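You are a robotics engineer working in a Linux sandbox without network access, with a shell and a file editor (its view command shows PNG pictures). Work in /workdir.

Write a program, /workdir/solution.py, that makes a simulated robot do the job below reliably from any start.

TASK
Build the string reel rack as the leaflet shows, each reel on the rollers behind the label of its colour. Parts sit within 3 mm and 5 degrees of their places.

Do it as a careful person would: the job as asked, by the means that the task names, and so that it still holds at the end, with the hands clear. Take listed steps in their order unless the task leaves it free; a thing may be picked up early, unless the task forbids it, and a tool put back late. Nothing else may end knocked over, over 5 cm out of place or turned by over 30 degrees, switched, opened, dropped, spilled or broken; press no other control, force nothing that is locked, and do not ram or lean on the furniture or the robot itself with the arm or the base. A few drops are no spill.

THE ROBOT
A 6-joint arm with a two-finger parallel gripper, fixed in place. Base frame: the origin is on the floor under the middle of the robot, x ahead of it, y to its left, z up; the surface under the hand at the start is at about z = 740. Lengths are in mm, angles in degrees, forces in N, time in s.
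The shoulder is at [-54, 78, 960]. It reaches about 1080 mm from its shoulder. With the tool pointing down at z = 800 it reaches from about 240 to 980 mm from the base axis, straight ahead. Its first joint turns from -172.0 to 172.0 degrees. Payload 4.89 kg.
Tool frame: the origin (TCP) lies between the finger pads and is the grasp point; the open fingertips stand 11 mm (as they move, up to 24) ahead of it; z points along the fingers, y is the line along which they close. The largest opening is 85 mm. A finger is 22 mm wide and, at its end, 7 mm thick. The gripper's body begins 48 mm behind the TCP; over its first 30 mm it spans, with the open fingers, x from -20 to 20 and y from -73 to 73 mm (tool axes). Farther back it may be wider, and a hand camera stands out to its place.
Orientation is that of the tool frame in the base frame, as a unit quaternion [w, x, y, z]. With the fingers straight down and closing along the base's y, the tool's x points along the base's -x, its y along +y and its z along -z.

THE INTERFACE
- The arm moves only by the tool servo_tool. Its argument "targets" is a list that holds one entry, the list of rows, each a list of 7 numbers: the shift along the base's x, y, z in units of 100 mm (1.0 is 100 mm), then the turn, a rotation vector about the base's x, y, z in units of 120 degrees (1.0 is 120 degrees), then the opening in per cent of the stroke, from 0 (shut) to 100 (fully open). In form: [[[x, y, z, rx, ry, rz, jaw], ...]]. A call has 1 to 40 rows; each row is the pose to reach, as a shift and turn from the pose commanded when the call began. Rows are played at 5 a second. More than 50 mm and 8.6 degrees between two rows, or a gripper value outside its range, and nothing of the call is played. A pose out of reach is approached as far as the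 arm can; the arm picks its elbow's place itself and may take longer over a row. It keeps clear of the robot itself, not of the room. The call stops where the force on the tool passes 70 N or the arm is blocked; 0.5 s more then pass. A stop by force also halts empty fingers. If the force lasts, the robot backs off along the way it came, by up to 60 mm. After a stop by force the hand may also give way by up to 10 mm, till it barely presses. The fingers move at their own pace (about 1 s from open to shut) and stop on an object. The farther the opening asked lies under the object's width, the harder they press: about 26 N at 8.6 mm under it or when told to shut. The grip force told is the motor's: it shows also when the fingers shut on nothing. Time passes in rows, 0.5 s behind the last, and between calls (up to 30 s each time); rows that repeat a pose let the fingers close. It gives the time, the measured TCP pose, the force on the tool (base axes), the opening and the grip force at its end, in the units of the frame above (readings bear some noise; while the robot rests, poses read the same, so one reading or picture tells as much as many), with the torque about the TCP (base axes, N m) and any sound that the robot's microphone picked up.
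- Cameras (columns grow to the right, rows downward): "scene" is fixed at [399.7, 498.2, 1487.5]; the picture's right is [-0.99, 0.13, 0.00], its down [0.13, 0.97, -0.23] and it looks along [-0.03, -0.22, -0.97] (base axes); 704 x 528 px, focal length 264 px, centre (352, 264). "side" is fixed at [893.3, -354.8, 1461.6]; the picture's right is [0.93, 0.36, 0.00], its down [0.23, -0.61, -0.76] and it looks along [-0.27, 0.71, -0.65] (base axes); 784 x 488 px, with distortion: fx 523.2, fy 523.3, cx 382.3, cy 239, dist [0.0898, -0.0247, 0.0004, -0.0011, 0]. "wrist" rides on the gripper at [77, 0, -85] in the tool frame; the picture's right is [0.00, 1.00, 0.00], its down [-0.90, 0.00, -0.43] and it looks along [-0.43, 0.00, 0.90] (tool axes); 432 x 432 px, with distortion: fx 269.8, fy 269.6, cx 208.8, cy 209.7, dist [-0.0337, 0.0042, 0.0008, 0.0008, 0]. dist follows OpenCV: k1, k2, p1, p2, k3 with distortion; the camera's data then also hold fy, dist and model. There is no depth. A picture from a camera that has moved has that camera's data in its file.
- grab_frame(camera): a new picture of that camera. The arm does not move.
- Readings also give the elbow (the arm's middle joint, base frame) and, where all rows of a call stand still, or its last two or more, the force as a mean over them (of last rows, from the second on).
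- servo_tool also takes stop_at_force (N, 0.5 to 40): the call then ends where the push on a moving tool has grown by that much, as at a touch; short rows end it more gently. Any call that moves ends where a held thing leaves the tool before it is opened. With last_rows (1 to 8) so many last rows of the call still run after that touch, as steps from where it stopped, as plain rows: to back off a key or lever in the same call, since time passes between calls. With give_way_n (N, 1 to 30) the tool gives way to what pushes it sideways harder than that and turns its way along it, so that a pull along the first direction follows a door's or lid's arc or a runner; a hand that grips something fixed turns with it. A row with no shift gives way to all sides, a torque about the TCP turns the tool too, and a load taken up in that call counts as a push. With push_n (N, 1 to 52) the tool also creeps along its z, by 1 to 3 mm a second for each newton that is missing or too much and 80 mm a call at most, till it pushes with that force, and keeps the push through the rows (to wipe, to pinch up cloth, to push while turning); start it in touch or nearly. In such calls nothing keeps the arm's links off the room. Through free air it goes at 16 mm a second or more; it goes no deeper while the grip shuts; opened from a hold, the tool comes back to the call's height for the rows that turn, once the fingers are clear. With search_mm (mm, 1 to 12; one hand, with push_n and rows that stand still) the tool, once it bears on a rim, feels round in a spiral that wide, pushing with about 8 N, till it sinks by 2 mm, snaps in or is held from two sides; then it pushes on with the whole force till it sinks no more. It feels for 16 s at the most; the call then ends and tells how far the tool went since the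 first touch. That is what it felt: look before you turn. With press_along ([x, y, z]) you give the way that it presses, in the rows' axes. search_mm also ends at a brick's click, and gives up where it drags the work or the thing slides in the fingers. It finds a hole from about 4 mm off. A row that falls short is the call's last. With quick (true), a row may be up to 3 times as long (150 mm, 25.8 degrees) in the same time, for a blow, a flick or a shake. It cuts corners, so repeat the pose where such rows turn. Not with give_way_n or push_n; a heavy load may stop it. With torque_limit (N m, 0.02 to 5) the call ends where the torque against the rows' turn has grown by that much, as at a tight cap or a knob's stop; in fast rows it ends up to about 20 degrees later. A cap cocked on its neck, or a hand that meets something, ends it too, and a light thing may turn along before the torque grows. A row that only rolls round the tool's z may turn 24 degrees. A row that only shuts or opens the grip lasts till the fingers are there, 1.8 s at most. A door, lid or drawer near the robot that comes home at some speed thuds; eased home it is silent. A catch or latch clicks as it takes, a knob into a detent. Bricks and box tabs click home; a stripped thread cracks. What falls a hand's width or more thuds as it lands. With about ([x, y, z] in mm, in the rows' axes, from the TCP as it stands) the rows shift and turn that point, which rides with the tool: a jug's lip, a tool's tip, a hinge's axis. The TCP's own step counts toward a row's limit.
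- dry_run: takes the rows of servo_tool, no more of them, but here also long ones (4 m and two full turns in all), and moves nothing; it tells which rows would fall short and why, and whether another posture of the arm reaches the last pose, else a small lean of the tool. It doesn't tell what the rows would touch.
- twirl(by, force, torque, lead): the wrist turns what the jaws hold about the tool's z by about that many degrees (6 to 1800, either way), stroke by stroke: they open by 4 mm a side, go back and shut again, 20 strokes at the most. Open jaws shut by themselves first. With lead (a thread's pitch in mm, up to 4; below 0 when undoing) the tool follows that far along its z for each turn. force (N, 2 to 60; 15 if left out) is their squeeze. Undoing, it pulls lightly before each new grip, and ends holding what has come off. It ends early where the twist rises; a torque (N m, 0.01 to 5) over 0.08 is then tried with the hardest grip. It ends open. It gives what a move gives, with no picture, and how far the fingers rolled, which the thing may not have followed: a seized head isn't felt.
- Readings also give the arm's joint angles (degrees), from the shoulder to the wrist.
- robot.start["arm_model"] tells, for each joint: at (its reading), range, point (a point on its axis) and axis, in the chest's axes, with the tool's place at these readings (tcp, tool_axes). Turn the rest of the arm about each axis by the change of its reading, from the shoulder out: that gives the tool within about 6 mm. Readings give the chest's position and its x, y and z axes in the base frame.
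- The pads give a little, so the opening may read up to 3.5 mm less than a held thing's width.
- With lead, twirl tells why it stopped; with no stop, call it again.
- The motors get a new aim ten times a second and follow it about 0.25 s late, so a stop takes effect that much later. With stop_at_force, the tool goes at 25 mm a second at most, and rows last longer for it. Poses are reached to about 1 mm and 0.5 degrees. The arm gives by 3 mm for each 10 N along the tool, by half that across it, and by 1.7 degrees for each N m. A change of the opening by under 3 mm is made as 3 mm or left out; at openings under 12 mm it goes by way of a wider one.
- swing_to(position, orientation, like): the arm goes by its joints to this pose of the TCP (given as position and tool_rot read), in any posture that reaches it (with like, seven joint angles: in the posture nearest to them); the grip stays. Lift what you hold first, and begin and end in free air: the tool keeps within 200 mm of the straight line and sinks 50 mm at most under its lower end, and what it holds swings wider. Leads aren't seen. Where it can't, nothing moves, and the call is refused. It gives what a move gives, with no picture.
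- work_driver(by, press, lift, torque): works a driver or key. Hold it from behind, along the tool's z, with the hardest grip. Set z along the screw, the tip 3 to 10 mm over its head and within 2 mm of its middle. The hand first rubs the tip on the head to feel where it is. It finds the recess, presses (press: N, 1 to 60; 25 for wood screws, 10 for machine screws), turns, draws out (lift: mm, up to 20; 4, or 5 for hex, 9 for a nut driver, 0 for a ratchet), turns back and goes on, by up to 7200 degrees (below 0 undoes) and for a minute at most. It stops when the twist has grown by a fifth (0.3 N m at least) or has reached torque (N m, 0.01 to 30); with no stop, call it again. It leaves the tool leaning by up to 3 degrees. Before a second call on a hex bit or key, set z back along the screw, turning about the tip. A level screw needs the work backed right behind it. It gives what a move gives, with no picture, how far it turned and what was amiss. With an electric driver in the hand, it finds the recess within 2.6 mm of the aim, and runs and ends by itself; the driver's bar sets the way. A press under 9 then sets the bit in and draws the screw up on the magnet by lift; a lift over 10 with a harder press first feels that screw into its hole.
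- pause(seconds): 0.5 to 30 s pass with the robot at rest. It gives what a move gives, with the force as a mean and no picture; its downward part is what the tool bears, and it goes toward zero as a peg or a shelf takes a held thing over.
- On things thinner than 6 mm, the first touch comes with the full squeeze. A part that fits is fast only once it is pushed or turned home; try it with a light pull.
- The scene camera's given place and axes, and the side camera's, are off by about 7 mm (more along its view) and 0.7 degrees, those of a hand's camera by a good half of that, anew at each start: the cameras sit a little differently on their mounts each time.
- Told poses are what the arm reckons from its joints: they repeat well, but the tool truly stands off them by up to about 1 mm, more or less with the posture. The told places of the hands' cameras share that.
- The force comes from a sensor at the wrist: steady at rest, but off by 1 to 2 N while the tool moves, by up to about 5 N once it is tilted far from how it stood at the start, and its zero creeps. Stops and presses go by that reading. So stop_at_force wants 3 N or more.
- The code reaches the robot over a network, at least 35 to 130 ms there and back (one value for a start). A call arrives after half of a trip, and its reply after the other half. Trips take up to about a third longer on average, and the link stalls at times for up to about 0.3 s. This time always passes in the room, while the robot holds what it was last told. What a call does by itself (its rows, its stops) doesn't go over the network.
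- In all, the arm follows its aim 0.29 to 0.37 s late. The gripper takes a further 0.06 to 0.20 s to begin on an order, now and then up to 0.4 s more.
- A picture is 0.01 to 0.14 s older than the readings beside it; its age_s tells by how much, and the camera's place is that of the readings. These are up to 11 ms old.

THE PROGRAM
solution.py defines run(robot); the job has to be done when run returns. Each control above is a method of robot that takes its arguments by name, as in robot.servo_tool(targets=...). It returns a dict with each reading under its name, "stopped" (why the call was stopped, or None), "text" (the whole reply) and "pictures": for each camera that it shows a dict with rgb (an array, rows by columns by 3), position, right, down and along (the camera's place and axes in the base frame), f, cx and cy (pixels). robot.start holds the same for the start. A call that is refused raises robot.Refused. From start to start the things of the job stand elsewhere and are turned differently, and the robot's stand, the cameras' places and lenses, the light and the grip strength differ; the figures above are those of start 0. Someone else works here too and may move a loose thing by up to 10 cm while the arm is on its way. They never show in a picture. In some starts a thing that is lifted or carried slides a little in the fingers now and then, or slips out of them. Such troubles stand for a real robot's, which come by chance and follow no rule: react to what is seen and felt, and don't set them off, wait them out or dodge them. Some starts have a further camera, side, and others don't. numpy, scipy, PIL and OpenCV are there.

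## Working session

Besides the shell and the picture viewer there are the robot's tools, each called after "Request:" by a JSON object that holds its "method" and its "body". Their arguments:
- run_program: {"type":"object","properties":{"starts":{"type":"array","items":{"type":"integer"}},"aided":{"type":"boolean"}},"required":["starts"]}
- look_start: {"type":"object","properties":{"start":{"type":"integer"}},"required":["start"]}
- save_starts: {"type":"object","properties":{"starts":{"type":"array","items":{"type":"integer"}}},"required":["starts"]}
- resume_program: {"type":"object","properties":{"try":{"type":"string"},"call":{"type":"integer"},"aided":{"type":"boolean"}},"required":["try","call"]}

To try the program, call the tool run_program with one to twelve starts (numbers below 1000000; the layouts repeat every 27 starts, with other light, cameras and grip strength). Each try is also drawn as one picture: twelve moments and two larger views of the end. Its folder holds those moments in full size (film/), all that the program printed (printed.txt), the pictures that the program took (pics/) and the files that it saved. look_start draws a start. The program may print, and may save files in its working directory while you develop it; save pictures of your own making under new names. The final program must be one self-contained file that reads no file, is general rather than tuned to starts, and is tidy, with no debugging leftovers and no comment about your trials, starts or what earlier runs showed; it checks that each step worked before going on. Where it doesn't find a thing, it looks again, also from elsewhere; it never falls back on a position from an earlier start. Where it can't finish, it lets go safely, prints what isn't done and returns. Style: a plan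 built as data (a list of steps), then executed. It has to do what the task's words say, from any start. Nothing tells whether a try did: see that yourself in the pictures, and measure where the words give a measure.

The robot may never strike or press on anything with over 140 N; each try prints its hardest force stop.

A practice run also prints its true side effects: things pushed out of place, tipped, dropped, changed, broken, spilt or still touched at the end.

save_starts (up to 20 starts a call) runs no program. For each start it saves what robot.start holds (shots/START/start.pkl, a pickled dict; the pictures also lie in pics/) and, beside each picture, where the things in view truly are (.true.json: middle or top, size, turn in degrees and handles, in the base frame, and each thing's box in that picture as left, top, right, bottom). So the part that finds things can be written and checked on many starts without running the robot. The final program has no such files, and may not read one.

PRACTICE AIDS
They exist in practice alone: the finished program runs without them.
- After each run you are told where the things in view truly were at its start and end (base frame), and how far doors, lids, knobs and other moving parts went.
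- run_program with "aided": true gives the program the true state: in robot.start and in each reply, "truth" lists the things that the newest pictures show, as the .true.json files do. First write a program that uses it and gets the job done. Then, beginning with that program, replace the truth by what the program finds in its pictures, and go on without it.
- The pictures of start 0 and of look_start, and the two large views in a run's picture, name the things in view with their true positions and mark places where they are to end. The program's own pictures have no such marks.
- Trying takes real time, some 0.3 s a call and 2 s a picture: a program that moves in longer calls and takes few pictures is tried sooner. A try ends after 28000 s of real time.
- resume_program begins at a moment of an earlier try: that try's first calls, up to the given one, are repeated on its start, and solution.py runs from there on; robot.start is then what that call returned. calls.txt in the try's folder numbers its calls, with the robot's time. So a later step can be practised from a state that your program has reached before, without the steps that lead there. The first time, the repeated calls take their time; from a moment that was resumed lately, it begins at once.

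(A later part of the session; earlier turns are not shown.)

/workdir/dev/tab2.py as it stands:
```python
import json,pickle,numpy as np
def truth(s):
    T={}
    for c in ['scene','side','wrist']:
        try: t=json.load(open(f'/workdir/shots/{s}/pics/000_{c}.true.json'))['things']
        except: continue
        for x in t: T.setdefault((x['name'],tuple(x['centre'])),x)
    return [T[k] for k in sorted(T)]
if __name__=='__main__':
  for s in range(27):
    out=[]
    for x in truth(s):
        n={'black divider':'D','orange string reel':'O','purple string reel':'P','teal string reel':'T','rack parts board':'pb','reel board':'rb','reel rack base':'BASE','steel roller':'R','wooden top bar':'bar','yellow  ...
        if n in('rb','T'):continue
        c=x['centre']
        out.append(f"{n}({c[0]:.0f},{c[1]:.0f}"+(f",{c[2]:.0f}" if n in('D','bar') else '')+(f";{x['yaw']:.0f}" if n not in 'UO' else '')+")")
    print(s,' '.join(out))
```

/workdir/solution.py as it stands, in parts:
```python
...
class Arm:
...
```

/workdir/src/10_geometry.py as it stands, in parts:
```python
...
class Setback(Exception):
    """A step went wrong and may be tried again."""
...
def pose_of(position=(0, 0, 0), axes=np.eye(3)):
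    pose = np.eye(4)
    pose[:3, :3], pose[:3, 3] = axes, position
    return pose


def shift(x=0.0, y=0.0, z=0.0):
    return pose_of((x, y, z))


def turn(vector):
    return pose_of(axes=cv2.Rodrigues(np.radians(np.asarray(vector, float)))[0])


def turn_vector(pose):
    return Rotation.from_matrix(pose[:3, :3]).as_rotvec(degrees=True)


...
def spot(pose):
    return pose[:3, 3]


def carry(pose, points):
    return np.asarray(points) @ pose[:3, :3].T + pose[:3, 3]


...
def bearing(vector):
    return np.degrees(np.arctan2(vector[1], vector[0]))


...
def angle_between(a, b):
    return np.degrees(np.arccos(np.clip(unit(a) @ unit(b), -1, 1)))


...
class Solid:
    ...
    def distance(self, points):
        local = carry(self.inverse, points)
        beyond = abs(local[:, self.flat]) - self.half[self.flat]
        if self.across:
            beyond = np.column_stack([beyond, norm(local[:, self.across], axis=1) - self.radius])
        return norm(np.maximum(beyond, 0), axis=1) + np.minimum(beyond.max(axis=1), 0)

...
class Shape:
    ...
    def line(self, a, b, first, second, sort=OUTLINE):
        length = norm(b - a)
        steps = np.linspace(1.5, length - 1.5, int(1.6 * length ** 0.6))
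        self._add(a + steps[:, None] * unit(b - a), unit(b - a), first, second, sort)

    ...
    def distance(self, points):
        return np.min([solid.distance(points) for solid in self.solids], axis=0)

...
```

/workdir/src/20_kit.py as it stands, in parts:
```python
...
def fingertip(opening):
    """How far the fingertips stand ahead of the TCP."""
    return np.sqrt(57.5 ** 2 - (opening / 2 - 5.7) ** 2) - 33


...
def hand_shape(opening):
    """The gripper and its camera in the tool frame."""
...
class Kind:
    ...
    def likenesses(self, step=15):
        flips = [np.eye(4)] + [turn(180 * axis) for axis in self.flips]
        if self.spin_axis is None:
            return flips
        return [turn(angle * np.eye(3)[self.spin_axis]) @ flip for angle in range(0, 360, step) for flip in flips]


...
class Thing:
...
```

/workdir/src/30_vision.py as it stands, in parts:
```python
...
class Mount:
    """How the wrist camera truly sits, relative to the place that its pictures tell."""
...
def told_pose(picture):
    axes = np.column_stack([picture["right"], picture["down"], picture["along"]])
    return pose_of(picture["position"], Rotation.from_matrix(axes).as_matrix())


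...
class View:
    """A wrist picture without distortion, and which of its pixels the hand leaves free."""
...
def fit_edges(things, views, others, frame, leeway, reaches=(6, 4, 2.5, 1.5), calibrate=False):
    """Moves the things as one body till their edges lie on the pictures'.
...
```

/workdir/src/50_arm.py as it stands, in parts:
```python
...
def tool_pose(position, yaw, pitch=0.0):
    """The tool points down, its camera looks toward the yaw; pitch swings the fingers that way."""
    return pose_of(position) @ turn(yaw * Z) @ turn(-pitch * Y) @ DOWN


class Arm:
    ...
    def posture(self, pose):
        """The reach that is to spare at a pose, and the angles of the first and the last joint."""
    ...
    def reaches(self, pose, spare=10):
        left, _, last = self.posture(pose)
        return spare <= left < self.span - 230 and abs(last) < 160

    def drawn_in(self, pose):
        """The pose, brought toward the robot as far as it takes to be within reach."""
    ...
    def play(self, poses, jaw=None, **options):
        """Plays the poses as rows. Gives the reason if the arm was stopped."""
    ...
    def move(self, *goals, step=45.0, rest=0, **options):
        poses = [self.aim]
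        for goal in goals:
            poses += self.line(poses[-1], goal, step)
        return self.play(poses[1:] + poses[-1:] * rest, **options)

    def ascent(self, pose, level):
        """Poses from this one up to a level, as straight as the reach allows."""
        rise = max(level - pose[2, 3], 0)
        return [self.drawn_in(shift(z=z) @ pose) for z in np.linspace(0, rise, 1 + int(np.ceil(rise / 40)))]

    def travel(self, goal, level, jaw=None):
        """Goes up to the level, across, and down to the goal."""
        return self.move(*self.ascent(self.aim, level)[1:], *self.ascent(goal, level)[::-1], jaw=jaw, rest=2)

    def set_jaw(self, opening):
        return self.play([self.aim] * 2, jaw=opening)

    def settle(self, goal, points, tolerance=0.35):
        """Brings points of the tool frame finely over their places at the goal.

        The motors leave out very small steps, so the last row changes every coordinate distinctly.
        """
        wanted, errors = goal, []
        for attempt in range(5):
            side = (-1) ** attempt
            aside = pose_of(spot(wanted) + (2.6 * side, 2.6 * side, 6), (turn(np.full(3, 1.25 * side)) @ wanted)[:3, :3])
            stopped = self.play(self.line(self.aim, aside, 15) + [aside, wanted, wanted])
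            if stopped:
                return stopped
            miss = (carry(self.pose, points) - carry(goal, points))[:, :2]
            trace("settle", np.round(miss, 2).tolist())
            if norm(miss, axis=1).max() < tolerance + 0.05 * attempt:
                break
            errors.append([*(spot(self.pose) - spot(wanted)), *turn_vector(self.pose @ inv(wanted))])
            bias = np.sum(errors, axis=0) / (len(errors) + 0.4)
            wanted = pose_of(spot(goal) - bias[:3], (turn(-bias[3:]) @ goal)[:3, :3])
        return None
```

```bash
cd /workdir/src && cat > 60_grips.py <<'E'
# ---------------------------------------------------------------- choosing grips

def grip_at(kind, point, yaw, pitch, depth):
    """The tool's pose on a part, with the fingertips this depth past a point of the part."""
    return tool_pose(point, yaw, pitch) @ shift(z=depth - fingertip(kind.width))


def usual_grips(kind):
    """Grips on a part that stands as it will in the rack, each with how little it is liked."""
    leans = (0, -10, 10, -20, 20)
    if kind is DIVIDER:
        for yaw, pitch, x, z in itertools.product((0, 180), leans + (-30, 30, -40), (0, -8, 8, -16, 16), (13, 21)):
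            yield abs(pitch) / 8 + abs(x) / 6 + (z - 13) / 3, grip_at(kind, (x, 0, z), yaw, pitch, 11)
    elif kind is ROLLER:
        for (yaw, side), pitch, x in itertools.product(((0, -1), (180, 1)), leans[:3], (3, 51)):
            yield abs(pitch) / 5 + x / 8, grip_at(kind, (side * x, 0, 0), yaw, pitch, 7.5 - abs(pitch) / 5)
    elif kind is BAR:
        for (yaw, side), pitch, x in itertools.product(((0, -1), (180, 1)), leans, (32, 45)):
            yield abs(pitch) / 5 + x / 8, grip_at(kind, (side * x, 0, 0), yaw, pitch, 8)
    elif kind is UPRIGHT:
        for yaw, pitch in itertools.product(range(0, 360, 15), leans):
            yield abs(pitch) / 3, grip_at(kind, (0, 0, 145), yaw, pitch, 16)
    else:
        for yaw, pitch, round_rim in itertools.product((0, 180), leans + (-30, 30), (0, -15, 15, -30, 30)):
            yield abs(pitch) / 10 + abs(round_rim) / 8, grip_at(kind, turn(round_rim * Y)[:3, 2] * 44, yaw, pitch, 13)


def clearance(points, things):
    """The least distance from the points to the things, as far as it is under 60 mm."""
    least = 60.0
    for thing in things:
        near = points[norm(points - thing.centre, axis=1) < thing.kind.shape.radius + least]
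        if len(near):
            least = min(least, thing.kind.shape.distance(carry(inv(thing.pose), near)).min())
    return least


def swept_clearance(points, poses, things):
    return clearance(np.vstack([carry(pose, points) for pose in poses]), things)


def roomiest(choices, room_of, ample=8.0):
    """The best of (dislike, choice) pairs when lack of room counts against them. None if all collide."""
    best, best_cost = None, np.inf
    for dislike, choice in sorted(choices, key=lambda pair: pair[0]):
        if dislike >= best_cost:
            break
        room = room_of(choice)
        cost = dislike + 30 * (max(ample - room, 0) / ample) ** 2
        if room > -1 and cost < best_cost:
            best, best_cost = choice, cost
            trace("choice", round(dislike, 1), round(room, 1))
    return best


def righted(kind, pose):
    """Among the poses in which the thing looks the same, the one whose z points most nearly up."""
    if kind.spin_axis in (0, 1):
        axis = pose[:3, kind.spin_axis]
        up = np.cross(axis, np.cross(Z, axis))
        spin = bearing((pose[:3, 2] @ up, np.cross(pose[:3, 2], up) @ axis))
        return pose @ turn(spin * np.eye(3)[kind.spin_axis])
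    return max((pose @ like for like in kind.likenesses(360)), key=lambda same: round(same[2, 2], 3))


E
cat > 70_build.py <<'E'
# ---------------------------------------------------------------- building

STANDING = (8, 8, 4, 0.5, 0.5, 5)
ON_TABLE = (5, 5, 0.3, 0.05, 0.05, 2)
IN_HAND = (4, 0.5, 4, 0.3, 4, 0.3)


class Builder:
    def __init__(self, robot):
        self.robot, self.arm, self.mount = robot, Arm(robot), Mount()
        self.camera = inv(self.arm.pose) @ told_pose(robot.start["pictures"]["wrist"])
        self.things, self.held, self.in_hand = [], None, None
        self.base = None
        self.labels = {"teal": -54, "orange": 0, "purple": 54}

    def look(self):
        picture = self.robot.grab_frame(camera="wrist")["pictures"]["wrist"]
        view = View(picture, told_pose(picture) @ inv(self.camera), self.arm.opening, self.mount)
        if self.held:
            self.held.pose = view.tool @ self.in_hand
        record(self, view, picture)
        return view

    def besides(self, *things):
        return [thing for thing in self.things if thing not in things]

    @property
    def rack(self):
        return [self.base] + [thing for thing in self.things if thing.seat is not None]

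    def bulk(self, opening):
        """Points on the hand and on what it holds, in the tool frame."""
        skin = hand_shape(round(opening)).skin
        return np.vstack([skin, carry(self.in_hand, self.held.kind.shape.skin)]) if self.held else skin

    def go(self, goal, jaw=None):
        arm, others = self.arm, self.besides(self.held)
        bulk = self.bulk(max(arm.opening, jaw or 0))
        level = max(arm.aim[2, 3], goal[2, 3])
        while level < TABLE + 480:
            way = arm.line(arm.ascent(arm.aim, level)[-1], arm.ascent(goal, level)[-1], 30)
            if swept_clearance(bulk[::3], way, others) > 30:
                break
            level += 25
        stopped = arm.travel(goal, level, jaw)
        if stopped:
            raise Setback(f"the arm was stopped on its way: {stopped}")

    def look_at(self, point, distance=300, yaw=None, pitch=-10):
        yaw = bearing(point) if yaw is None else yaw
        pose = tool_pose((0, 0, 0), yaw, pitch)
        sight = turn(yaw * Z)[:3, :3] @ turn(-(pitch + CAMERA_LEAN - 8) * Y)[:3, :3] @ -Z
        for extra in range(0, 300, 30):
            goal = self.arm.drawn_in(pose_of(point - (distance + extra) * sight - carry(pose, CAMERA_IN_TOOL)) @ pose)
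            if clearance(carry(goal, self.bulk(FULL_OPENING)), self.besides(self.held)) > 30:
                break
        self.go(goal, None if self.held else FULL_OPENING)
        return self.look()

    def survey(self):
        self.things = truth_things(self.robot)
        self.base = next(t for t in self.things if t.kind is BASE)
        views = []
        for direction, radius, yaw in ((5, 720, 0), (25, 640, 0), (45, 560, 0), (62, 640, 0), (52, 760, 0)):
            self.go(self.arm.drawn_in(turn(direction * Z) @ tool_pose((radius, 0, TABLE + 400), yaw, -8)), FULL_OPENING)
            views.append(self.look())
        views = []
        for swing, pitch in ((-110, -5), (-20, -20), (70, 5)):
            views.append(self.look_at(self.base.centre, 290, bearing(self.base.centre) + swing, pitch))
        fit = fit_edges([self.base], views, self.besides(self.base), self.base.pose, (8, 8, .3, .05, .05, 3),
                        (8, 6, 4, 2.5, 1.5, 1.5), calibrate=True)
        self.base.pose = fit.motion @ self.base.pose
        trace("calibrated", fit.support, fit.samples, spot(self.mount.error), turn_vector(self.mount.error))

    def refit(self, things, view, frame, leeway, what=""):
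        fit = fit_edges(things, [view], self.besides(*things), frame, leeway)
        d = inv(frame) @ fit.motion @ frame
        trace("fit", what, round(fit.support, 2), fit.samples, spot(d), turn_vector(d))
        for thing in things:
            thing.pose = fit.motion @ thing.pose
        return fit

    def see_rack(self, view):
        resync(self, self.base)
        for thing in self.rack[1:]:
            thing.pose = self.base.pose @ thing.seat
        return self.refit(self.rack, view, self.base.pose, ON_TABLE, "rack")

    def see_held(self, view):
        fit = self.refit([self.held], view, view.tool @ shift(z=10), IN_HAND, "held")
        self.in_hand = inv(view.tool) @ self.held.pose
        return fit

    def plan_grip(self, parts):
        arm, choices = self.arm, []
        for part in parts:
            part.pose = righted(part.kind, part.pose)
            for dislike, grip in usual_grips(part.kind):
                tool = part.pose @ grip
                if arm.reaches(tool) and arm.reaches(shift(z=part.kind.lift) @ tool) and tool[2, 2] < -0.6:
                    dislike += abs(arm.posture(tool)[2]) / 90
                    choices += [(dislike + extra, (part, grip, part.kind.width + gap)) for extra, gap in ((0, 14), (3, 7))]

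        def room_of(choice):
            part, grip, opening = choice
            way = [arm.drawn_in(shift(z=z) @ part.pose @ grip) for z in (0, 15, 40, 70, 100, 140, 180)]
            return swept_clearance(hand_shape(opening).skin, way, self.besides(part))

        choice = roomiest(choices, room_of)
        if choice is None:
            raise Setback(f"no room to grip the {parts[0].kind.name}")
        return choice

    def pick(self, kind):
        arm = self.arm
        for thing in self.things:
            if thing.seat is None:
                resync(self, thing)
        part, grip, opening = self.plan_grip([t for t in self.things if t.kind is kind and t.seat is None])
        self.go(arm.drawn_in(shift(z=65) @ part.pose @ grip), opening)
        view = self.look()
        if resync(self, part):
            raise Setback("moved")
        self.refit([part], view, pose_of(part.centre), (3, 3, 1, .3, .3, 2), "part")
        tool = righted(kind, part.pose) @ grip
        arm.move(arm.drawn_in(shift(z=45) @ tool))
        stopped = arm.move(tool, step=5, stop_at_force=5)
        if stopped:
            arm.move(shift(z=60) @ arm.aim)
            raise Setback("the fingers met something")
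        arm.set_jaw(0)
        trace("gripped", arm.opening, arm.force)
        if not -4 < arm.opening - kind.width < 2:
            arm.set_jaw(opening)
            raise Setback("missed")
        self.held, self.in_hand = part, inv(grip)
        stopped = arm.move(shift(z=kind.lift) @ arm.aim, step=12)
        trace("lifted", arm.opening, arm.force)
        if stopped:
            raise Setback(stopped)

    def plan_placing(self, seat):
        arm, kind, choices = self.arm, self.held.kind, []
        for like in kind.likenesses(5 if kind in REELS.values() else 15):
            tool = self.base.pose @ seat @ like @ inv(self.in_hand)
            lean = angle_between(tool[:3, 2], -Z)
            if lean < 50 and arm.reaches(tool) and arm.reaches(shift(z=kind.engage + 30) @ tool):
                dislike = lean / 5 + abs(arm.posture(tool)[2]) / 90
                if kind is UPRIGHT:
                    dislike += (angle_between(tool[:3, 0], self.base.pose[:3, :3] @ spot(seat)) / 50) ** 2
                choices.append((dislike, seat @ like))

        def room_of(target):
            way = [shift(z=z) @ self.base.pose @ target @ inv(self.in_hand) for z in (0, 20, 50, 90, 140)]
            return swept_clearance(hand_shape(kind.width + 8).skin, way, self.besides(self.held))

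        target = roomiest(choices, room_of)
        if target is None:
            raise Setback(f"no room to set the {kind.name} in")
        return target

    def place(self, seat):
        arm, part, kind = self.arm, self.held, self.held.kind
        target = self.plan_placing(seat)

        def goal(height=0.0):
            return shift(z=height) @ self.base.pose @ target @ inv(self.in_hand)

        rack_top = max(thing.skin[:, 2].max() for thing in self.rack)
        high = rack_top + 20 - carry(self.base.pose @ target, kind.shape.skin)[:, 2].min()
        self.go(arm.drawn_in(goal(high)))
        view = self.look()
        self.see_held(view)
        self.see_rack(view)
        if high > kind.engage + 70:
            arm.move(arm.drawn_in(goal(high)), goal(kind.engage + 20), step=30, rest=2)
            view = self.look()
            self.see_held(view)
            self.see_rack(view)
        ends = {DIVIDER: [(-55, 0, -30), (55, 0, -30)], ROLLER: [(-85, 0, 0), (85, 0, 0)],
                BAR: [(x, 0, 0) for x in PINS]}.get(kind, [(0, 0, 0)])
        arm.move(goal(kind.engage + 20))
        arm.settle(goal(kind.engage + 2.5), carry(self.in_hand, ends), 0.35 if kind in (DIVIDER, UPRIGHT, BAR) else 0.7)
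        stopped = arm.move(goal(-2.5), step=2.5, stop_at_force=4)
        height = arm.pose[2, 3] - goal()[2, 3]
        trace("inserted", kind.name, stopped, "height", round(height, 1), arm.force)
        if height > 3:
            stopped = arm.play([arm.aim] * 2, push_n=8, search_mm=3, press_along=[0, 0, -1])
            trace("searched", stopped, spot(arm.pose) - spot(goal()), arm.force)
            stopped = arm.move(shift(z=goal(-2.5)[2, 3] - arm.aim[2, 3]) @ arm.aim, step=2.5, stop_at_force=4)
            trace("inserted2", stopped, spot(arm.pose) - spot(goal()), arm.force)
        arm.set_jaw(kind.width + 8)
        self.held, part.seat = None, seat
        part.pose = self.base.pose @ seat
        arm.move(arm.drawn_in(shift(z=60) @ arm.aim), step=15)
        view = self.look_at(carry(self.base.pose, (0, 0, 30)), 290)
        self.see_rack(view)

    def let_go(self):
        if self.held:
            self.arm.set_jaw(self.held.kind.width + 10)
            self.held = None


PLAN = ([(DIVIDER, shift(x, 0, DIVIDER_TOP - 30) @ turn(90 * Z)) for x in SLOTS]
        + [(ROLLER, shift(0, y, ROLLER_LEVEL)) for y in NOTCHES]
        + [(reel, shift(x, 0, REEL_LEVEL) @ turn(90 * Z)) for reel, x in zip(REELS.values(), BAYS)]
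        + [(UPRIGHT, shift(x)) for x in PINS] + [(BAR, shift(z=SHOULDER + 7))])


def run(robot):
    builder = Builder(robot)
    builder.survey()
    for kind, seat in PLAN:
        for attempt in range(3):
            trace("== step", kind.name, spot(seat))
            try:
                builder.pick(kind)
                builder.place(seat)
                break
            except Setback as setback:
                print("SETBACK", setback)
                builder.let_go()
        else:
            return
E
cat > ../dev/hooks.py <<'E'


# ================= development hooks
import pickle as _pickle, time as _time, traceback as _tb
np.set_printoptions(suppress=True, precision=2, linewidth=200)
_LOG = {"views": [], "calls": []}
_OUT = []
_STATE = {}

def trace(*a):
    _OUT.append(f"[{len(_LOG['calls'])}] " + " ".join(str(round(x, 2) if isinstance(x, float) else x) for x in a))

def _flush():
    if _STATE.get("b") is not None and _LOG["views"] and "after" not in _LOG["views"][-1]:
        b = _STATE["b"]
        _LOG["views"][-1]["after"] = [(t.kind.name, t.pose.copy(), t.seat is not None, t is b.held) for t in b.things]

def record(b, view, picture):
    _STATE["b"] = b
    _LOG["views"].append(dict(picture={k: v for k, v in picture.items() if k != "rgb"}, png=cv2.imencode(".png", np.asarray(picture["rgb"]))[1],
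        tool=view.tool, opening=b.arm.opening, call=len(_LOG["calls"]), truth=b.robot.truth,
        before=[(t.kind.name, t.pose.copy(), t.seat is not None, t is b.held) for t in b.things]))
    trace("view", len(_LOG["views"]) - 1)

def truth_thing(t):
    n, c, yaw = t["name"], np.array(t["centre"]), t["yaw"]
    P = lambda a: pose_of(c) @ turn((yaw + a) * Z)
    if n == "reel rack base": return Thing(BASE, P(0) @ shift(0, 11, -1))
    if n == "black divider": return Thing(DIVIDER, P(90) @ turn(t["tilt"] * X))
    if n == "steel roller": return Thing(ROLLER, P(90))
    if n == "yellow upright": return Thing(UPRIGHT, P(0) @ shift(z=-93))
    if n == "wooden top bar": return Thing(BAR, P(0) @ turn(t["tilt"] * X))
    if n == "reel rack leaflet": return Thing(LEAFLET, P(0) @ shift(z=-133))
    if "string reel" in n: return Thing(REELS[n.split()[0]], P(0))

def truth_things(robot):
    return [x for x in map(truth_thing, robot.truth) if x]

def resync(b, thing):
    same = [t for t in truth_things(b.robot) if t.kind is thing.kind]
    if not any(t.kind is LEAFLET for t in b.things): b.things += [t for t in truth_things(b.robot) if t.kind is LEAFLET]
    if not same or min(norm(t.centre - thing.centre) for t in same) < 4: return False
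    rest = [t for t in b.things if t.kind is thing.kind and t is not thing]
    new = max(same, key=lambda t: min([norm(t.centre - o.centre) for o in rest] + [1e3]))
    trace("RESYNC", thing.kind.name, thing.centre, new.centre); thing.pose = new.pose
    return True

class _Robot:
    def __init__(s, r):
        s.r, s.start, s.Refused, s.truth = r, r.start, r.Refused, r.start.get("truth")
    def __getattr__(s, name):
        def call(**kw):
            _flush()
            r = getattr(s.r, name)(**kw)
            old, s.truth = s.truth, r.get("truth", s.truth)
            _LOG["calls"].append((name, kw, {k: v for k, v in r.items() if k not in ("pictures", "wrist", "scene", "side")}))
            extra = [l for l in r["text"].split("\n") if l.split(":")[0] not in ("time_s", "position", "tool_rot", "wrist_force", "ft_torque", "grip_width", "grasp_force", "joint angles", "elbow", "chest position", "chest axes", "taken", "truth") and not l.startswith("joints allow")]
            if extra: trace("TEXT", extra)
            if old and s.truth and "position" in r:
                for t in s.truth:
                    if all(o["name"] != t["name"] or norm(np.subtract(o["centre"], t["centre"])) > 1.8 for o in old) and any(o["name"] == t["name"] for o in old):
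                        w, x, y, z = r["tool_rot"]
                        rel = Rotation.from_quat([x, y, z, w]).inv().apply(np.subtract(t["centre"], r["position"]))
                        trace("   true", t["name"], t["centre"], t["yaw"], t["tilt"], "in tool", rel.round(1), "w", r["grip_width"])
            return r
        return call

_run = run
_print = print
def print(*a):
    trace("PRINT", *a); _print(*a)

def run(robot):
    t0 = _time.time(); r = _Robot(robot)
    try:
        _run(r)
    except Exception:
        _print(_tb.format_exc()); trace(_tb.format_exc())
    finally:
        _flush()
        if _STATE.get("b") is not None: _LOG["mount"] = _STATE["b"].mount.error
        _LOG["start"] = {k: v for k, v in robot.start.items() if k not in ("scene", "side", "wrist", "pictures")}
        _LOG["start"]["pictures"] = {"wrist": robot.start["pictures"]["wrist"]} if "wrist" in robot.start["pictures"] else {}
        _pickle.dump(_LOG, open("log.pkl", "wb")); open("trace.txt", "w").write("\n".join(_OUT) + "\n")
        _print("real", round(_time.time() - t0), "cpu", round(_time.process_time()))
E
cat > ../build.sh <<'E'
#!/bin/bash
cd /workdir; cat src/*.py dev/hooks.py > solution.py; cp solution.py dev/sol.py; python3 -c "import sys; sys.path.insert(0,'dev'); import sol"
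E
chmod +x ../build.sh; ../build.sh; cd ../dev; cat > fake.py <<'E'
import pickle,sys,json,numpy as np
from sol import *
import sol
from tab2 import truth
class Fake:
    Refused=KeyError
    def __init__(s,n):
        s.start=pickle.load(open(f'/workdir/shots/{n}/start.pkl','rb')); s.start['truth']=truth(n)
if __name__=='__main__':
  for n in range(27):
    r=sol._Robot(Fake(n)); b=Builder(r); b.things=truth_things(r); b.base=[t for t in b.things if t.kind is BASE][0]
    if n==0: sol._print(b.arm.span,b.arm.side_offset,b.arm.wrist_offset,b.arm.tool_length,b.arm.posture(b.arm.pose))
    out=[]
    for kind,seat in PLAN:
        try:
            part,grip,op=b.plan_grip([t for t in b.things if t.kind is kind and t.seat is None]); a=sol._OUT[-1].split()[2:]
            b.held,b.in_hand=part,inv(grip); t=b.plan_placing(seat); c=sol._OUT[-1].split()[2:]
            b.held=None; part.seat=seat; part.pose=b.base.pose@seat
            out.append(f"{kind.name[0]}:{a[0]}/{float(a[1]):.0f},{c[0]}/{float(c[1]):.0f}")
        except Setback as e: out.append(str(e))
    sol._print(n,spot(b.camera),*out)
E
time python3 fake.py
```

```text
816.960844085361 133.99815000000004 100.02406000000002 242.02192284899996 (np.float64(332.5195905574812), np.float64(55.39287982531349), np.float64(55.392839159754836))
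0 [ 76.53   0.27 -84.05] d:0.2/44,0.2/10 d:0.7/34,0.2/16 d:0.8/14,0.3/16 d:0.9/29,0.3/10 r:1.4/22,0.7/5 r:1.4/19,0.8/5 t:0.5/16,0.2/60 o:0.5/60,0.3/6 p:0.5/60,0.3/6 u:0.1/38,0.8/27 u:0.1/50,1.3/27 t:5.0/60,0.8/17
1 [ 76.6  -0.2 -84.1] d:0.7/60,0.1/10 d:0.9/36,0.1/16 d:1.4/60,2.2/13 d:2.8/9,0.2/12 r:1.3/23,0.8/5 r:1.3/19,0.8/5 t:0.4/16,0.1/60 o:0.5/60,0.2/6 p:0.4/60,0.2/6 u:0.0/45,0.9/27 u:0.0/17,1.2/27 t:4.9/35,0.9/17
2 [ 77.1  -0.3 -84.4] d:0.1/32,0.8/10 d:0.2/16,0.7/16 d:0.5/56,0.7/16 d:0.8/60,0.7/10 r:1.3/23,0.2/5 r:1.3/19,0.3/5 t:0.6/16,0.7/60 o:0.7/60,0.7/6 p:0.6/56,0.7/6 u:0.0/39,1.7/27 u:0.0/60,0.3/27 t:5.0/60,0.3/17
3 [ 77.1   0.  -84.3] d:0.3/60,0.3/10 d:0.9/60,0.3/16 d:1.0/51,0.2/16 d:0.1/6,0.2/10 r:1.3/23,0.8/5 r:10.5/7,0.8/5 t:0.5/16,0.3/60 o:0.6/60,0.2/6 p:0.5/60,0.2/6 u:0.1/44,1.3/27 u:0.1/60,0.8/27 t:4.9/60,0.8/17
4 [ 76.5   -0.25 -84.2 ] d:0.5/37,0.4/10 d:0.7/29,0.3/16 d:0.9/26,0.2/16 d:1.5/9,0.2/10 r:1.3/22,0.7/5 r:1.3/19,0.7/5 t:0.6/16,0.3/60 o:0.6/60,0.3/6 p:0.5/60,0.2/6 u:0.0/38,1.3/27 u:0.0/60,0.8/27 t:5.0/60,0.8/17
5 [ 76.77   0.35 -84.05] d:0.0/21,0.2/10 d:0.3/60,0.1/16 d:0.9/60,0.1/16 d:1.5/7,0.0/10 r:1.3/23,0.9/5 r:1.3/19,0.9/5 t:0.5/16,0.2/60 o:0.5/60,0.1/6 p:0.4/60,0.1/6 u:0.1/44,1.1/27 u:0.1/60,0.9/27 t:5.0/60,0.9/17
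6 [ 76.8   -0.35 -84.2 ] d:0.1/60,0.7/10 d:0.8/15,0.8/16 d:1.0/13,0.8/16 d:1.0/45,0.8/10 r:1.3/22,0.3/5 r:1.3/19,0.2/5 t:0.5/16,0.7/60 o:0.5/60,0.8/6 p:0.5/60,0.8/6 u:0.0/38,0.2/27 u:0.0/60,1.7/27 t:5.0/60,0.2/17
7 [ 76.7   0.2 -84.2] d:0.0/13,0.3/10 d:0.6/60,0.4/16 d:0.1/7,0.4/16 d:0.0/21,0.5/10 r:1.3/23,0.6/5 r:1.3/19,0.6/5 t:0.6/16,0.3/60 o:0.7/60,0.4/6 p:0.6/60,0.4/6 u:0.0/39,0.7/27 u:0.0/60,1.4/27 t:5.0/60,0.6/17
8 [ 77.2   -0.05 -84.5 ] d:0.1/8,0.4/10 d:0.4/31,0.4/16 d:0.1/44,0.3/16 d:1.2/18,0.3/10 r:1.3/22,0.6/5 r:1.3/19,0.7/5 t:0.5/16,0.4/60 o:0.6/60,0.4/6 p:0.5/60,0.3/6 u:0.1/44,1.4/27 u:0.1/60,0.7/27 t:5.0/60,0.7/17
9 [ 76.63  -0.25 -84.35] d:0.1/28,0.1/10 d:0.3/53,0.0/16 d:1.0/54,0.0/16 d:2.5/6,4.1/9 r:1.3/23,1.0/5 r:1.3/19,1.0/5 t:0.5/16,0.1/60 o:0.5/60,0.0/6 p:0.5/60,0.0/6 u:0.1/44,1.1/27 u:0.1/60,1.0/27 t:5.0/60,1.0/17
10 [ 76.9   -0.35 -84.3 ] d:0.1/20,0.5/10 d:0.3/53,0.4/16 d:0.0/7,0.4/16 d:0.9/56,0.4/10 r:1.3/23,0.6/5 r:1.3/19,0.6/5 t:0.5/16,0.5/60 o:1.5/60,0.4/6 p:0.4/60,0.4/6 u:0.1/44,1.4/27 u:0.1/60,0.6/27 t:5.0/60,0.6/17
11 [ 77.07   0.4  -84.35] d:0.0/60,0.9/10 d:0.1/42,0.9/16 d:0.1/16,0.9/16 d:0.2/40,0.9/10 r:1.3/23,0.1/5 r:6.2/-0,2.1/4 t:0.3/16,0.9/60 o:0.3/60,0.9/6 p:0.2/60,0.9/6 u:0.0/43,0.1/27 u:0.0/60,1.8/27 t:4.9/60,0.1/17
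12 [ 76.8    0.22 -84.5 ] d:0.1/20,0.2/10 d:0.2/50,0.3/16 d:0.7/60,0.3/16 d:0.9/28,0.4/10 r:1.4/23,0.7/5 r:1.4/19,0.7/5 t:0.5/16,0.3/60 o:0.6/60,0.3/6 p:0.5/60,0.4/6 u:0.0/38,0.7/27 u:0.1/60,1.3/27 t:5.0/60,0.7/17
13 [ 77.5   -0.13 -84.5 ] d:0.1/60,0.1/10 d:0.1/16,0.2/16 d:0.9/59,0.2/16 d:0.0/6,0.3/10 r:1.2/22,0.8/5 r:1.3/23,0.8/5 t:0.5/16,0.2/60 o:0.5/60,0.2/6 p:0.4/60,0.3/6 u:0.0/43,0.8/27 u:0.0/21,1.2/27 t:4.9/60,0.8/17
14 [ 76.7   -0.43 -84.2 ] d:0.1/16,0.6/10 d:0.1/52,0.6/16 d:0.7/60,0.6/16 d:2.6/8,4.7/9 r:1.3/23,0.4/5 r:1.3/19,0.4/5 t:0.5/16,0.6/60 o:1.6/60,0.6/6 p:0.5/60,0.6/6 u:0.0/39,0.4/27 u:0.0/60,1.6/27 t:5.0/60,0.4/17
15 [ 77.4  -0.2 -84.2] d:0.0/22,0.2/10 d:0.8/27,0.2/16 d:0.9/47,0.2/16 d:2.1/13,0.1/10 r:1.3/23,0.8/5 r:1.3/19,0.8/5 t:1.5/15,0.2/60 o:2.6/60,0.2/6 p:0.5/60,0.1/6 u:0.0/38,1.2/27 u:0.0/60,0.8/27 t:5.0/60,0.9/17
16 [ 76.7  -0.2 -84.4] d:0.0/7,0.5/10 d:0.5/60,0.5/16 d:0.7/49,0.4/16 d:1.4/60,2.4/10 r:1.3/23,0.5/5 r:1.3/18,0.6/5 t:0.4/16,0.5/60 o:0.5/60,0.4/6 p:0.4/60,0.4/6 u:0.0/44,1.4/27 u:0.0/60,0.6/27 t:4.9/60,0.6/17
17 [ 76.67   0.1  -84.25] d:0.6/13,0.6/10 d:3.1/7,0.5/16 d:0.2/28,0.5/16 no room to grip the divider r:1.3/23,0.5/5 r:1.3/19,0.5/5 t:0.6/16,0.6/60 o:0.7/60,0.5/6 p:0.6/60,0.5/6 u:0.0/39,1.5/27 u:0.0/60,0.5/27 t:5.0/60,0.5/17
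18 [ 77.03   0.3  -84.05] d:0.5/60,0.4/10 d:0.5/59,0.4/16 d:0.2/7,0.4/16 d:0.8/57,0.5/10 r:1.2/22,0.6/5 r:1.2/19,0.6/5 t:0.6/16,0.4/60 o:1.6/60,0.4/6 p:0.5/60,0.5/6 u:0.0/38,0.6/27 u:0.1/25,1.4/27 t:4.9/60,0.6/17
19 [ 76.43  -0.27 -84.15] d:0.0/13,0.8/10 d:0.3/60,0.7/16 d:0.4/60,0.7/16 d:4.0/7,2.6/12 r:1.3/22,0.2/5 r:1.3/19,0.3/5 t:0.5/16,0.8/60 o:0.5/60,0.7/6 p:0.5/60,0.7/6 u:0.1/44,1.7/27 u:0.1/60,0.3/27 t:5.0/60,0.3/17
20 [ 77.07  -0.15 -84.25] d:0.0/17,0.6/10 d:0.3/60,0.6/16 d:1.3/60,2.7/13 d:1.4/8,0.7/10 r:1.3/22,0.4/5 r:1.3/20,0.3/5 t:0.5/16,0.6/60 o:0.5/60,0.6/6 p:0.5/60,0.7/6 u:0.0/38,0.4/27 u:0.0/60,1.6/27 t:5.0/60,0.4/17
21 [ 76.6   0.2 -84.5] d:0.0/22,0.4/10 d:0.2/16,0.4/16 d:0.8/60,0.3/16 d:0.9/38,0.3/10 r:1.4/22,0.6/5 r:1.4/19,0.7/5 t:0.5/16,0.4/60 o:0.5/60,0.4/6 p:0.5/60,0.3/6 u:0.1/38,1.4/27 u:0.1/60,0.7/27 t:5.0/60,0.7/17
22 [ 76.6    0.17 -84.2 ] d:0.1/60,0.4/10 d:0.3/60,0.4/16 d:0.9/27,0.5/16 d:1.6/8,2.5/10 r:1.2/22,0.6/5 r:1.2/19,0.5/5 t:0.6/16,0.4/60 o:0.6/60,0.5/6 p:0.5/60,0.5/6 u:0.0/39,0.6/27 u:0.1/60,1.5/27 t:4.9/60,0.6/17
23 [ 76.6   0.1 -84.3] d:0.1/16,0.2/10 d:0.1/60,0.2/16 d:0.2/50,0.3/16 d:1.4/9,0.4/10 r:1.3/23,0.7/5 r:1.3/19,0.7/5 t:0.5/16,0.2/60 o:0.5/60,0.3/6 p:0.4/60,0.3/6 u:0.0/44,0.8/27 u:0.0/44,1.3/27 t:5.0/43,0.8/17
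24 [ 77.1   -0.11 -84.1 ] d:0.0/39,0.5/10 d:0.6/56,0.5/16 d:0.9/51,0.6/16 d:1.5/28,0.6/10 r:1.3/22,0.4/5 r:1.4/19,0.5/5 t:0.6/16,0.5/60 o:0.6/60,0.6/6 p:0.6/60,0.6/6 u:0.0/39,0.5/27 u:0.0/60,1.6/27 t:5.0/60,0.5/17
25 [ 76.9  -0.3 -84.4] d:0.0/12,0.5/10 d:0.5/52,0.5/16 d:0.6/60,0.5/16 d:0.9/55,0.4/10 r:1.3/23,0.5/5 r:1.3/19,0.5/5 t:0.6/16,0.5/60 o:0.6/60,0.5/6 p:0.5/60,0.4/6 u:0.0/38,1.5/27 u:0.0/60,0.6/27 t:5.0/60,0.5/17
26 [ 76.33  -0.3  -84.45] d:0.0/30,0.6/10 d:0.3/18,0.6/16 d:0.4/50,0.6/16 d:1.0/60,0.7/10 r:1.3/23,0.4/5 r:1.3/19,0.3/5 t:0.4/16,0.6/60 o:0.4/60,0.6/6 p:0.3/60,0.7/6 u:0.0/38,0.4/27 u:0.0/60,1.6/27 t:5.0/60,0.4/17
real	0m26.616s
user	0m26.155s
sys	0m0.265s
```

```bash
cd /workdir && cat src/*.py > solution.py && cat >> solution.py <<'E'
def trace(*a): pass
def record(*a): pass
def run(robot):
    np.set_printoptions(suppress=True,precision=2,linewidth=200)
    b=Builder(robot); a=b.arm; rng=np.random.default_rng(1)
    b.camera=shift(76.85,0,-84.28)@turn(-25.52*Y)@turn(90*Z)
    g0=tool_pose((600,300,1050),20); a.move(g0)
    def rep(tag,g):
        v=b.look(); print(tag,'cam',spot(v.tool)-spot(a.aim),turn_vector(v.tool@inv(a.aim)),'read',spot(a.pose)-spot(a.aim),turn_vector(a.pose@inv(a.aim)))
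    for k in range(14):
        g=pose_of(rng.uniform(-5,5,3))@g0@turn(rng.uniform(-1,1,3))
        d,r=(2.6,1.25) if k<7 else (5,2.5)
        aside=pose_of(spot(g)+(d,d,6),(turn(np.full(3,r))@g)[:3,:3])
        a.play([aside,aside,g,g,g]); rep('settle',g)
        if k%3==0:
            a.move(shift(z=-5)@g,step=2.5,stop_at_force=4,rest=2); rep('  down',g)
E
```

```text
(no output)
```

Request:
{"method": "run_program", "body": {"starts": [0], "aided": true}}

```text
start 0: the program ran to its end; ended at 37 s after 39 calls; force stops 0; side effects: none; picture: runs/007_start0/film.png
truly, at the start (base frame, mm): reel rack base middle [667.0, 343.0, 763.0], turned -48.0 degrees; black divider middle [405.0, 644.0, 778.0], turned 76.0 degrees; black divider middle [381.0, 744.0, 770.0], turned 128.0 degrees; black divider middle [502.0, 655.0, 778.0], turned 36.0 degrees; black divider middle [600.0, 666.0, 770.0], turned 20.0 degrees; steel roller middle [339.0, 453.0, 758.0], turned -135.0 degrees; yellow upright middle [545.0, 499.0, 841.0], turned -45.0 degrees; steel roller middle [378.0, 491.0, 758.0], turned -135.0 degrees; yellow upright middle [595.0, 548.0, 841.0], turned -45.0 degrees; wooden top bar middle [419.0, 532.0, 763.0], turned -45.0 degrees; teal string reel middle [867.0, 132.0, 808.0], turned -135.0 degrees; orange string reel middle [916.0, 82.0, 808.0], turned -135.0 degrees; purple string reel middle [820.0, 184.0, 808.0], turned -135.0 degrees; rack parts board middle [430.0, 543.0, 754.0], turned -45.0 degrees
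truly, at the end (base frame, mm): reel rack base middle [667.0, 343.0, 763.0], turned -48.0 degrees; black divider middle [405.0, 644.0, 778.0], turned 76.0 degrees; black divider middle [381.0, 744.0, 770.0], turned 128.0 degrees; black divider middle [502.0, 655.0, 778.0], turned 36.0 degrees; black divider middle [600.0, 666.0, 770.0], turned 20.0 degrees; steel roller middle [339.0, 453.0, 758.0], turned -135.0 degrees; yellow upright middle [545.0, 499.0, 841.0], turned -45.0 degrees; steel roller middle [378.0, 491.0, 758.0], turned -135.0 degrees; yellow upright middle [595.0, 548.0, 841.0], turned -45.0 degrees; wooden top bar middle [419.0, 532.0, 763.0], turned -45.0 degrees; teal string reel middle [867.0, 132.0, 808.0], turned -135.0 degrees; orange string reel middle [916.0, 82.0, 808.0], turned -135.0 degrees; purple string reel middle [820.0, 184.0, 808.0], turned -135.0 degrees; reel rack leaflet middle [893.0, 474.0, 873.0], turned -42.0 degrees; rack parts board middle [430.0, 543.0, 754.0], turned -45.0 degrees; reel board middle [868.0, 133.0, 771.0], turned -45.0 degrees
settle cam [-0.22 -0.24  0.22] [ 0.05 -0.09  0.04] read [-0.3 -0.2  0.2] [ 0.04 -0.13  0.01]
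  down cam [-0.09 -0.44  0.04] [ 0.04 -0.12  0.05] read [-0.2 -0.3 -0.1] [ 0.04 -0.13  0.01]
settle cam [ 0.12  0.32 -0.02] [-0.22  0.11 -0.1 ] read [-0.   0.3  0.1] [-0.17  0.05 -0.11]
settle cam [-0.11 -0.53  0.24] [-0.1   0.06  0.14] read [-0.3 -0.4  0. ] [-0.02  0.05  0.11]
settle cam [-0.3   0.69 -0.17] [-0.09  0.15  0.23] read [-0.4  0.5 -0.2] [-0.07  0.16  0.26]
  down cam [-0.32  0.53  0.12] [0.05 0.16 0.23] read [-0.6  0.5 -0.1] [0.05 0.16 0.26]
settle cam [ 0.07 -0.34  0.16] [0.04 0.11 0.15] read [-0.2 -0.4  0.1] [0.04 0.1  0.14]
settle cam [ 0.04  0.09 -0.27] [-0.23  0.08 -0.06] read [-0.2 -0.1 -0.2] [-0.12  0.09 -0.1 ]
settle cam [-0.12 -0.11 -0.13] [-0.25 -0.06 -0.04] read [-0.3 -0.  -0. ] [-0.22 -0.07  0.01]
  down cam [ 0.06  0.27 -0.05] [-0.26 -0.04 -0.04] read [-0.3  0.4 -0.1] [-0.22 -0.07  0.01]
settle cam [ 0.36  0.06 -0.17] [-0.24  0.04  0.26] read [ 0.1  0.1 -0.1] [-0.25  0.05  0.25]
settle cam [0.43 0.06 0.3 ] [ 0.1  -0.04 -0.04] read [ 0.2 -0.2  0.1] [ 0.17 -0.14  0.  ]
settle cam [ 0.14  0.47 -0.2 ] [-0.16  0.08  0.21] read [-0.1  0.2 -0. ] [-0.09  0.14  0.22]
  down cam [ 0.04  0.43 -0.51] [-0.17  0.09  0.19] read [-0.   0.2 -0.3] [-0.09  0.14  0.22]
settle cam [0.09 0.16 0.06] [-0.12  0.09 -0.08] read [-0.2 -0.  -0.3] [-0.07 -0.03 -0.14]
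settle cam [-0.  -0.2 -0.3] [0.03 0.29 0.14] read [-0.  -0.3 -0.2] [0.13 0.28 0.1 ]
settle cam [-0.   -0.19 -0.72] [-0.13  0.07  0.15] read [-0.3 -0.  -0.5] [-0.12 -0.03  0.13]
  down cam [ 0.1  -0.09 -0.52] [-0.15  0.06  0.17] read [-0.  -0.2 -0.4] [-0.12 -0.03  0.13]
settle cam [ 0.34  0.19 -0.27] [-0.11  0.18  0.08] read [-0.   0.3 -0.2] [-0.13  0.11  0.09]
```

```bash
cd /workdir && python3 - <<'E'
import re
p='src/50_arm.py';s=open(p).read()
s=s.replace("(len(errors) + 0.4)","(len(errors) + 2)").replace("for attempt in range(5):\n            side","for attempt in range(8):\n            side").replace("tolerance + 0.05 * attempt","tolerance + 0.03 * attempt")
open(p,'w').write(s)
p='src/70_build.py';s=open(p).read()
s=s.replace('''        self.camera = inv(self.arm.pose) @ told_pose(robot.start["pictures"]["wrist"])\n''','')
s=s.replace("told_pose(picture) @ inv(self.camera)","self.arm.pose")
open(p,'w').write(s)
E
sed -i 's/spot(b.camera),//' dev/fake.py; ./build.sh
```

```text
(no output)
```

Request:
{"method": "run_program", "body": {"starts": [0], "aided": true}}

```text
start 0: the program ran to its end; ended at 249 s after 132 calls; force stops 0; side effects: none; picture: runs/008_start0/film.png
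truly, at the start (base frame, mm): reel rack base middle [667.0, 343.0, 763.0], turned -48.0 degrees; black divider middle [405.0, 644.0, 778.0], turned 76.0 degrees; black divider middle [381.0, 744.0, 770.0], turned 128.0 degrees; black divider middle [502.0, 655.0, 778.0], turned 36.0 degrees; black divider middle [600.0, 666.0, 770.0], turned 20.0 degrees; steel roller middle [339.0, 453.0, 758.0], turned -135.0 degrees; yellow upright middle [545.0, 499.0, 841.0], turned -45.0 degrees; steel roller middle [378.0, 491.0, 758.0], turned -135.0 degrees; yellow upright middle [595.0, 548.0, 841.0], turned -45.0 degrees; wooden top bar middle [419.0, 532.0, 763.0], turned -45.0 degrees; teal string reel middle [867.0, 132.0, 808.0], turned -135.0 degrees; orange string reel middle [916.0, 82.0, 808.0], turned -135.0 degrees; purple string reel middle [820.0, 184.0, 808.0], turned -135.0 degrees; rack parts board middle [430.0, 543.0, 754.0], turned -45.0 degrees
truly, at the end (base frame, mm): reel rack base middle [668.0, 339.0, 763.0], turned -47.0 degrees; black divider middle [658.0, 367.0, 780.0], turned 133.0 degrees; black divider middle [621.0, 407.0, 780.0], turned 133.0 degrees; black divider middle [731.0, 288.0, 780.0], turned -47.0 degrees; black divider middle [694.0, 327.0, 780.0], turned -48.0 degrees; steel roller middle [650.0, 323.0, 800.0], turned -137.0 degrees; yellow upright middle [545.0, 499.0, 841.0], turned -45.0 degrees; steel roller middle [701.0, 371.0, 800.0], turned -137.0 degrees; yellow upright middle [595.0, 548.0, 841.0], turned -45.0 degrees; wooden top bar middle [419.0, 532.0, 763.0], turned -45.0 degrees; teal string reel middle [867.0, 132.0, 808.0], turned -135.0 degrees; orange string reel middle [916.0, 82.0, 808.0], turned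 -135.0 degrees; purple string reel middle [820.0, 184.0, 808.0], turned -135.0 degrees; reel board middle [868.0, 133.0, 771.0], turned -45.0 degrees; reel rack leaflet middle [893.0, 474.0, 873.0], turned -42.0 degrees; blue club t-shirt middle [1129.0, -130.0, 775.0], its own corners (two of the hem, then the upper outer ends) [[1069.0, -183.0, 742.0], [1110.0, -117.0, 741.0], [1210.0, -187.0, 741.0], [1035.0, -121.0, 743.0]], the middle of its top edge [1231.0, -102.0, 742.0], 17% lying open
SETBACK stopped in row 6: the held thing left the tool; the commanded pose is now the measured one
SETBACK stopped in row 6: the held thing left the tool; the commanded pose is now the measured one
Traceback (most recent call last):
  File "solution.py", line 998, in run
    _run(r)
    ~~~~^^^
  File "solution.py", line 915, in run
    builder.pick(kind)
    ~~~~~~~~~~~~^^^^^^
  File "solution.py", line 819, in pick
    if resync(self, part):
       ~~~~~~^^^^^^^^^^^^
  File "solution.py", line 962, in resync
    same = [t for t in truth_things(b.robot) if t.kind is thing.kind]
                       ~~~~~~~~~~~~^^^^^^^^^
  File "solution.py", line 959, in truth_things
    return [x for x in map(truth_thing, robot.truth) if x]
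                       ~~~^^^^^^^^^^^^^^^^^^^^^^^^^^
  File "solution.py", line 948, in truth_thing
    n, c, yaw = t["name"], np.array(t["centre"]), t["yaw"]
                                                  ~^^^^^^^
KeyError: 'yaw'

real 407 cpu 4
```

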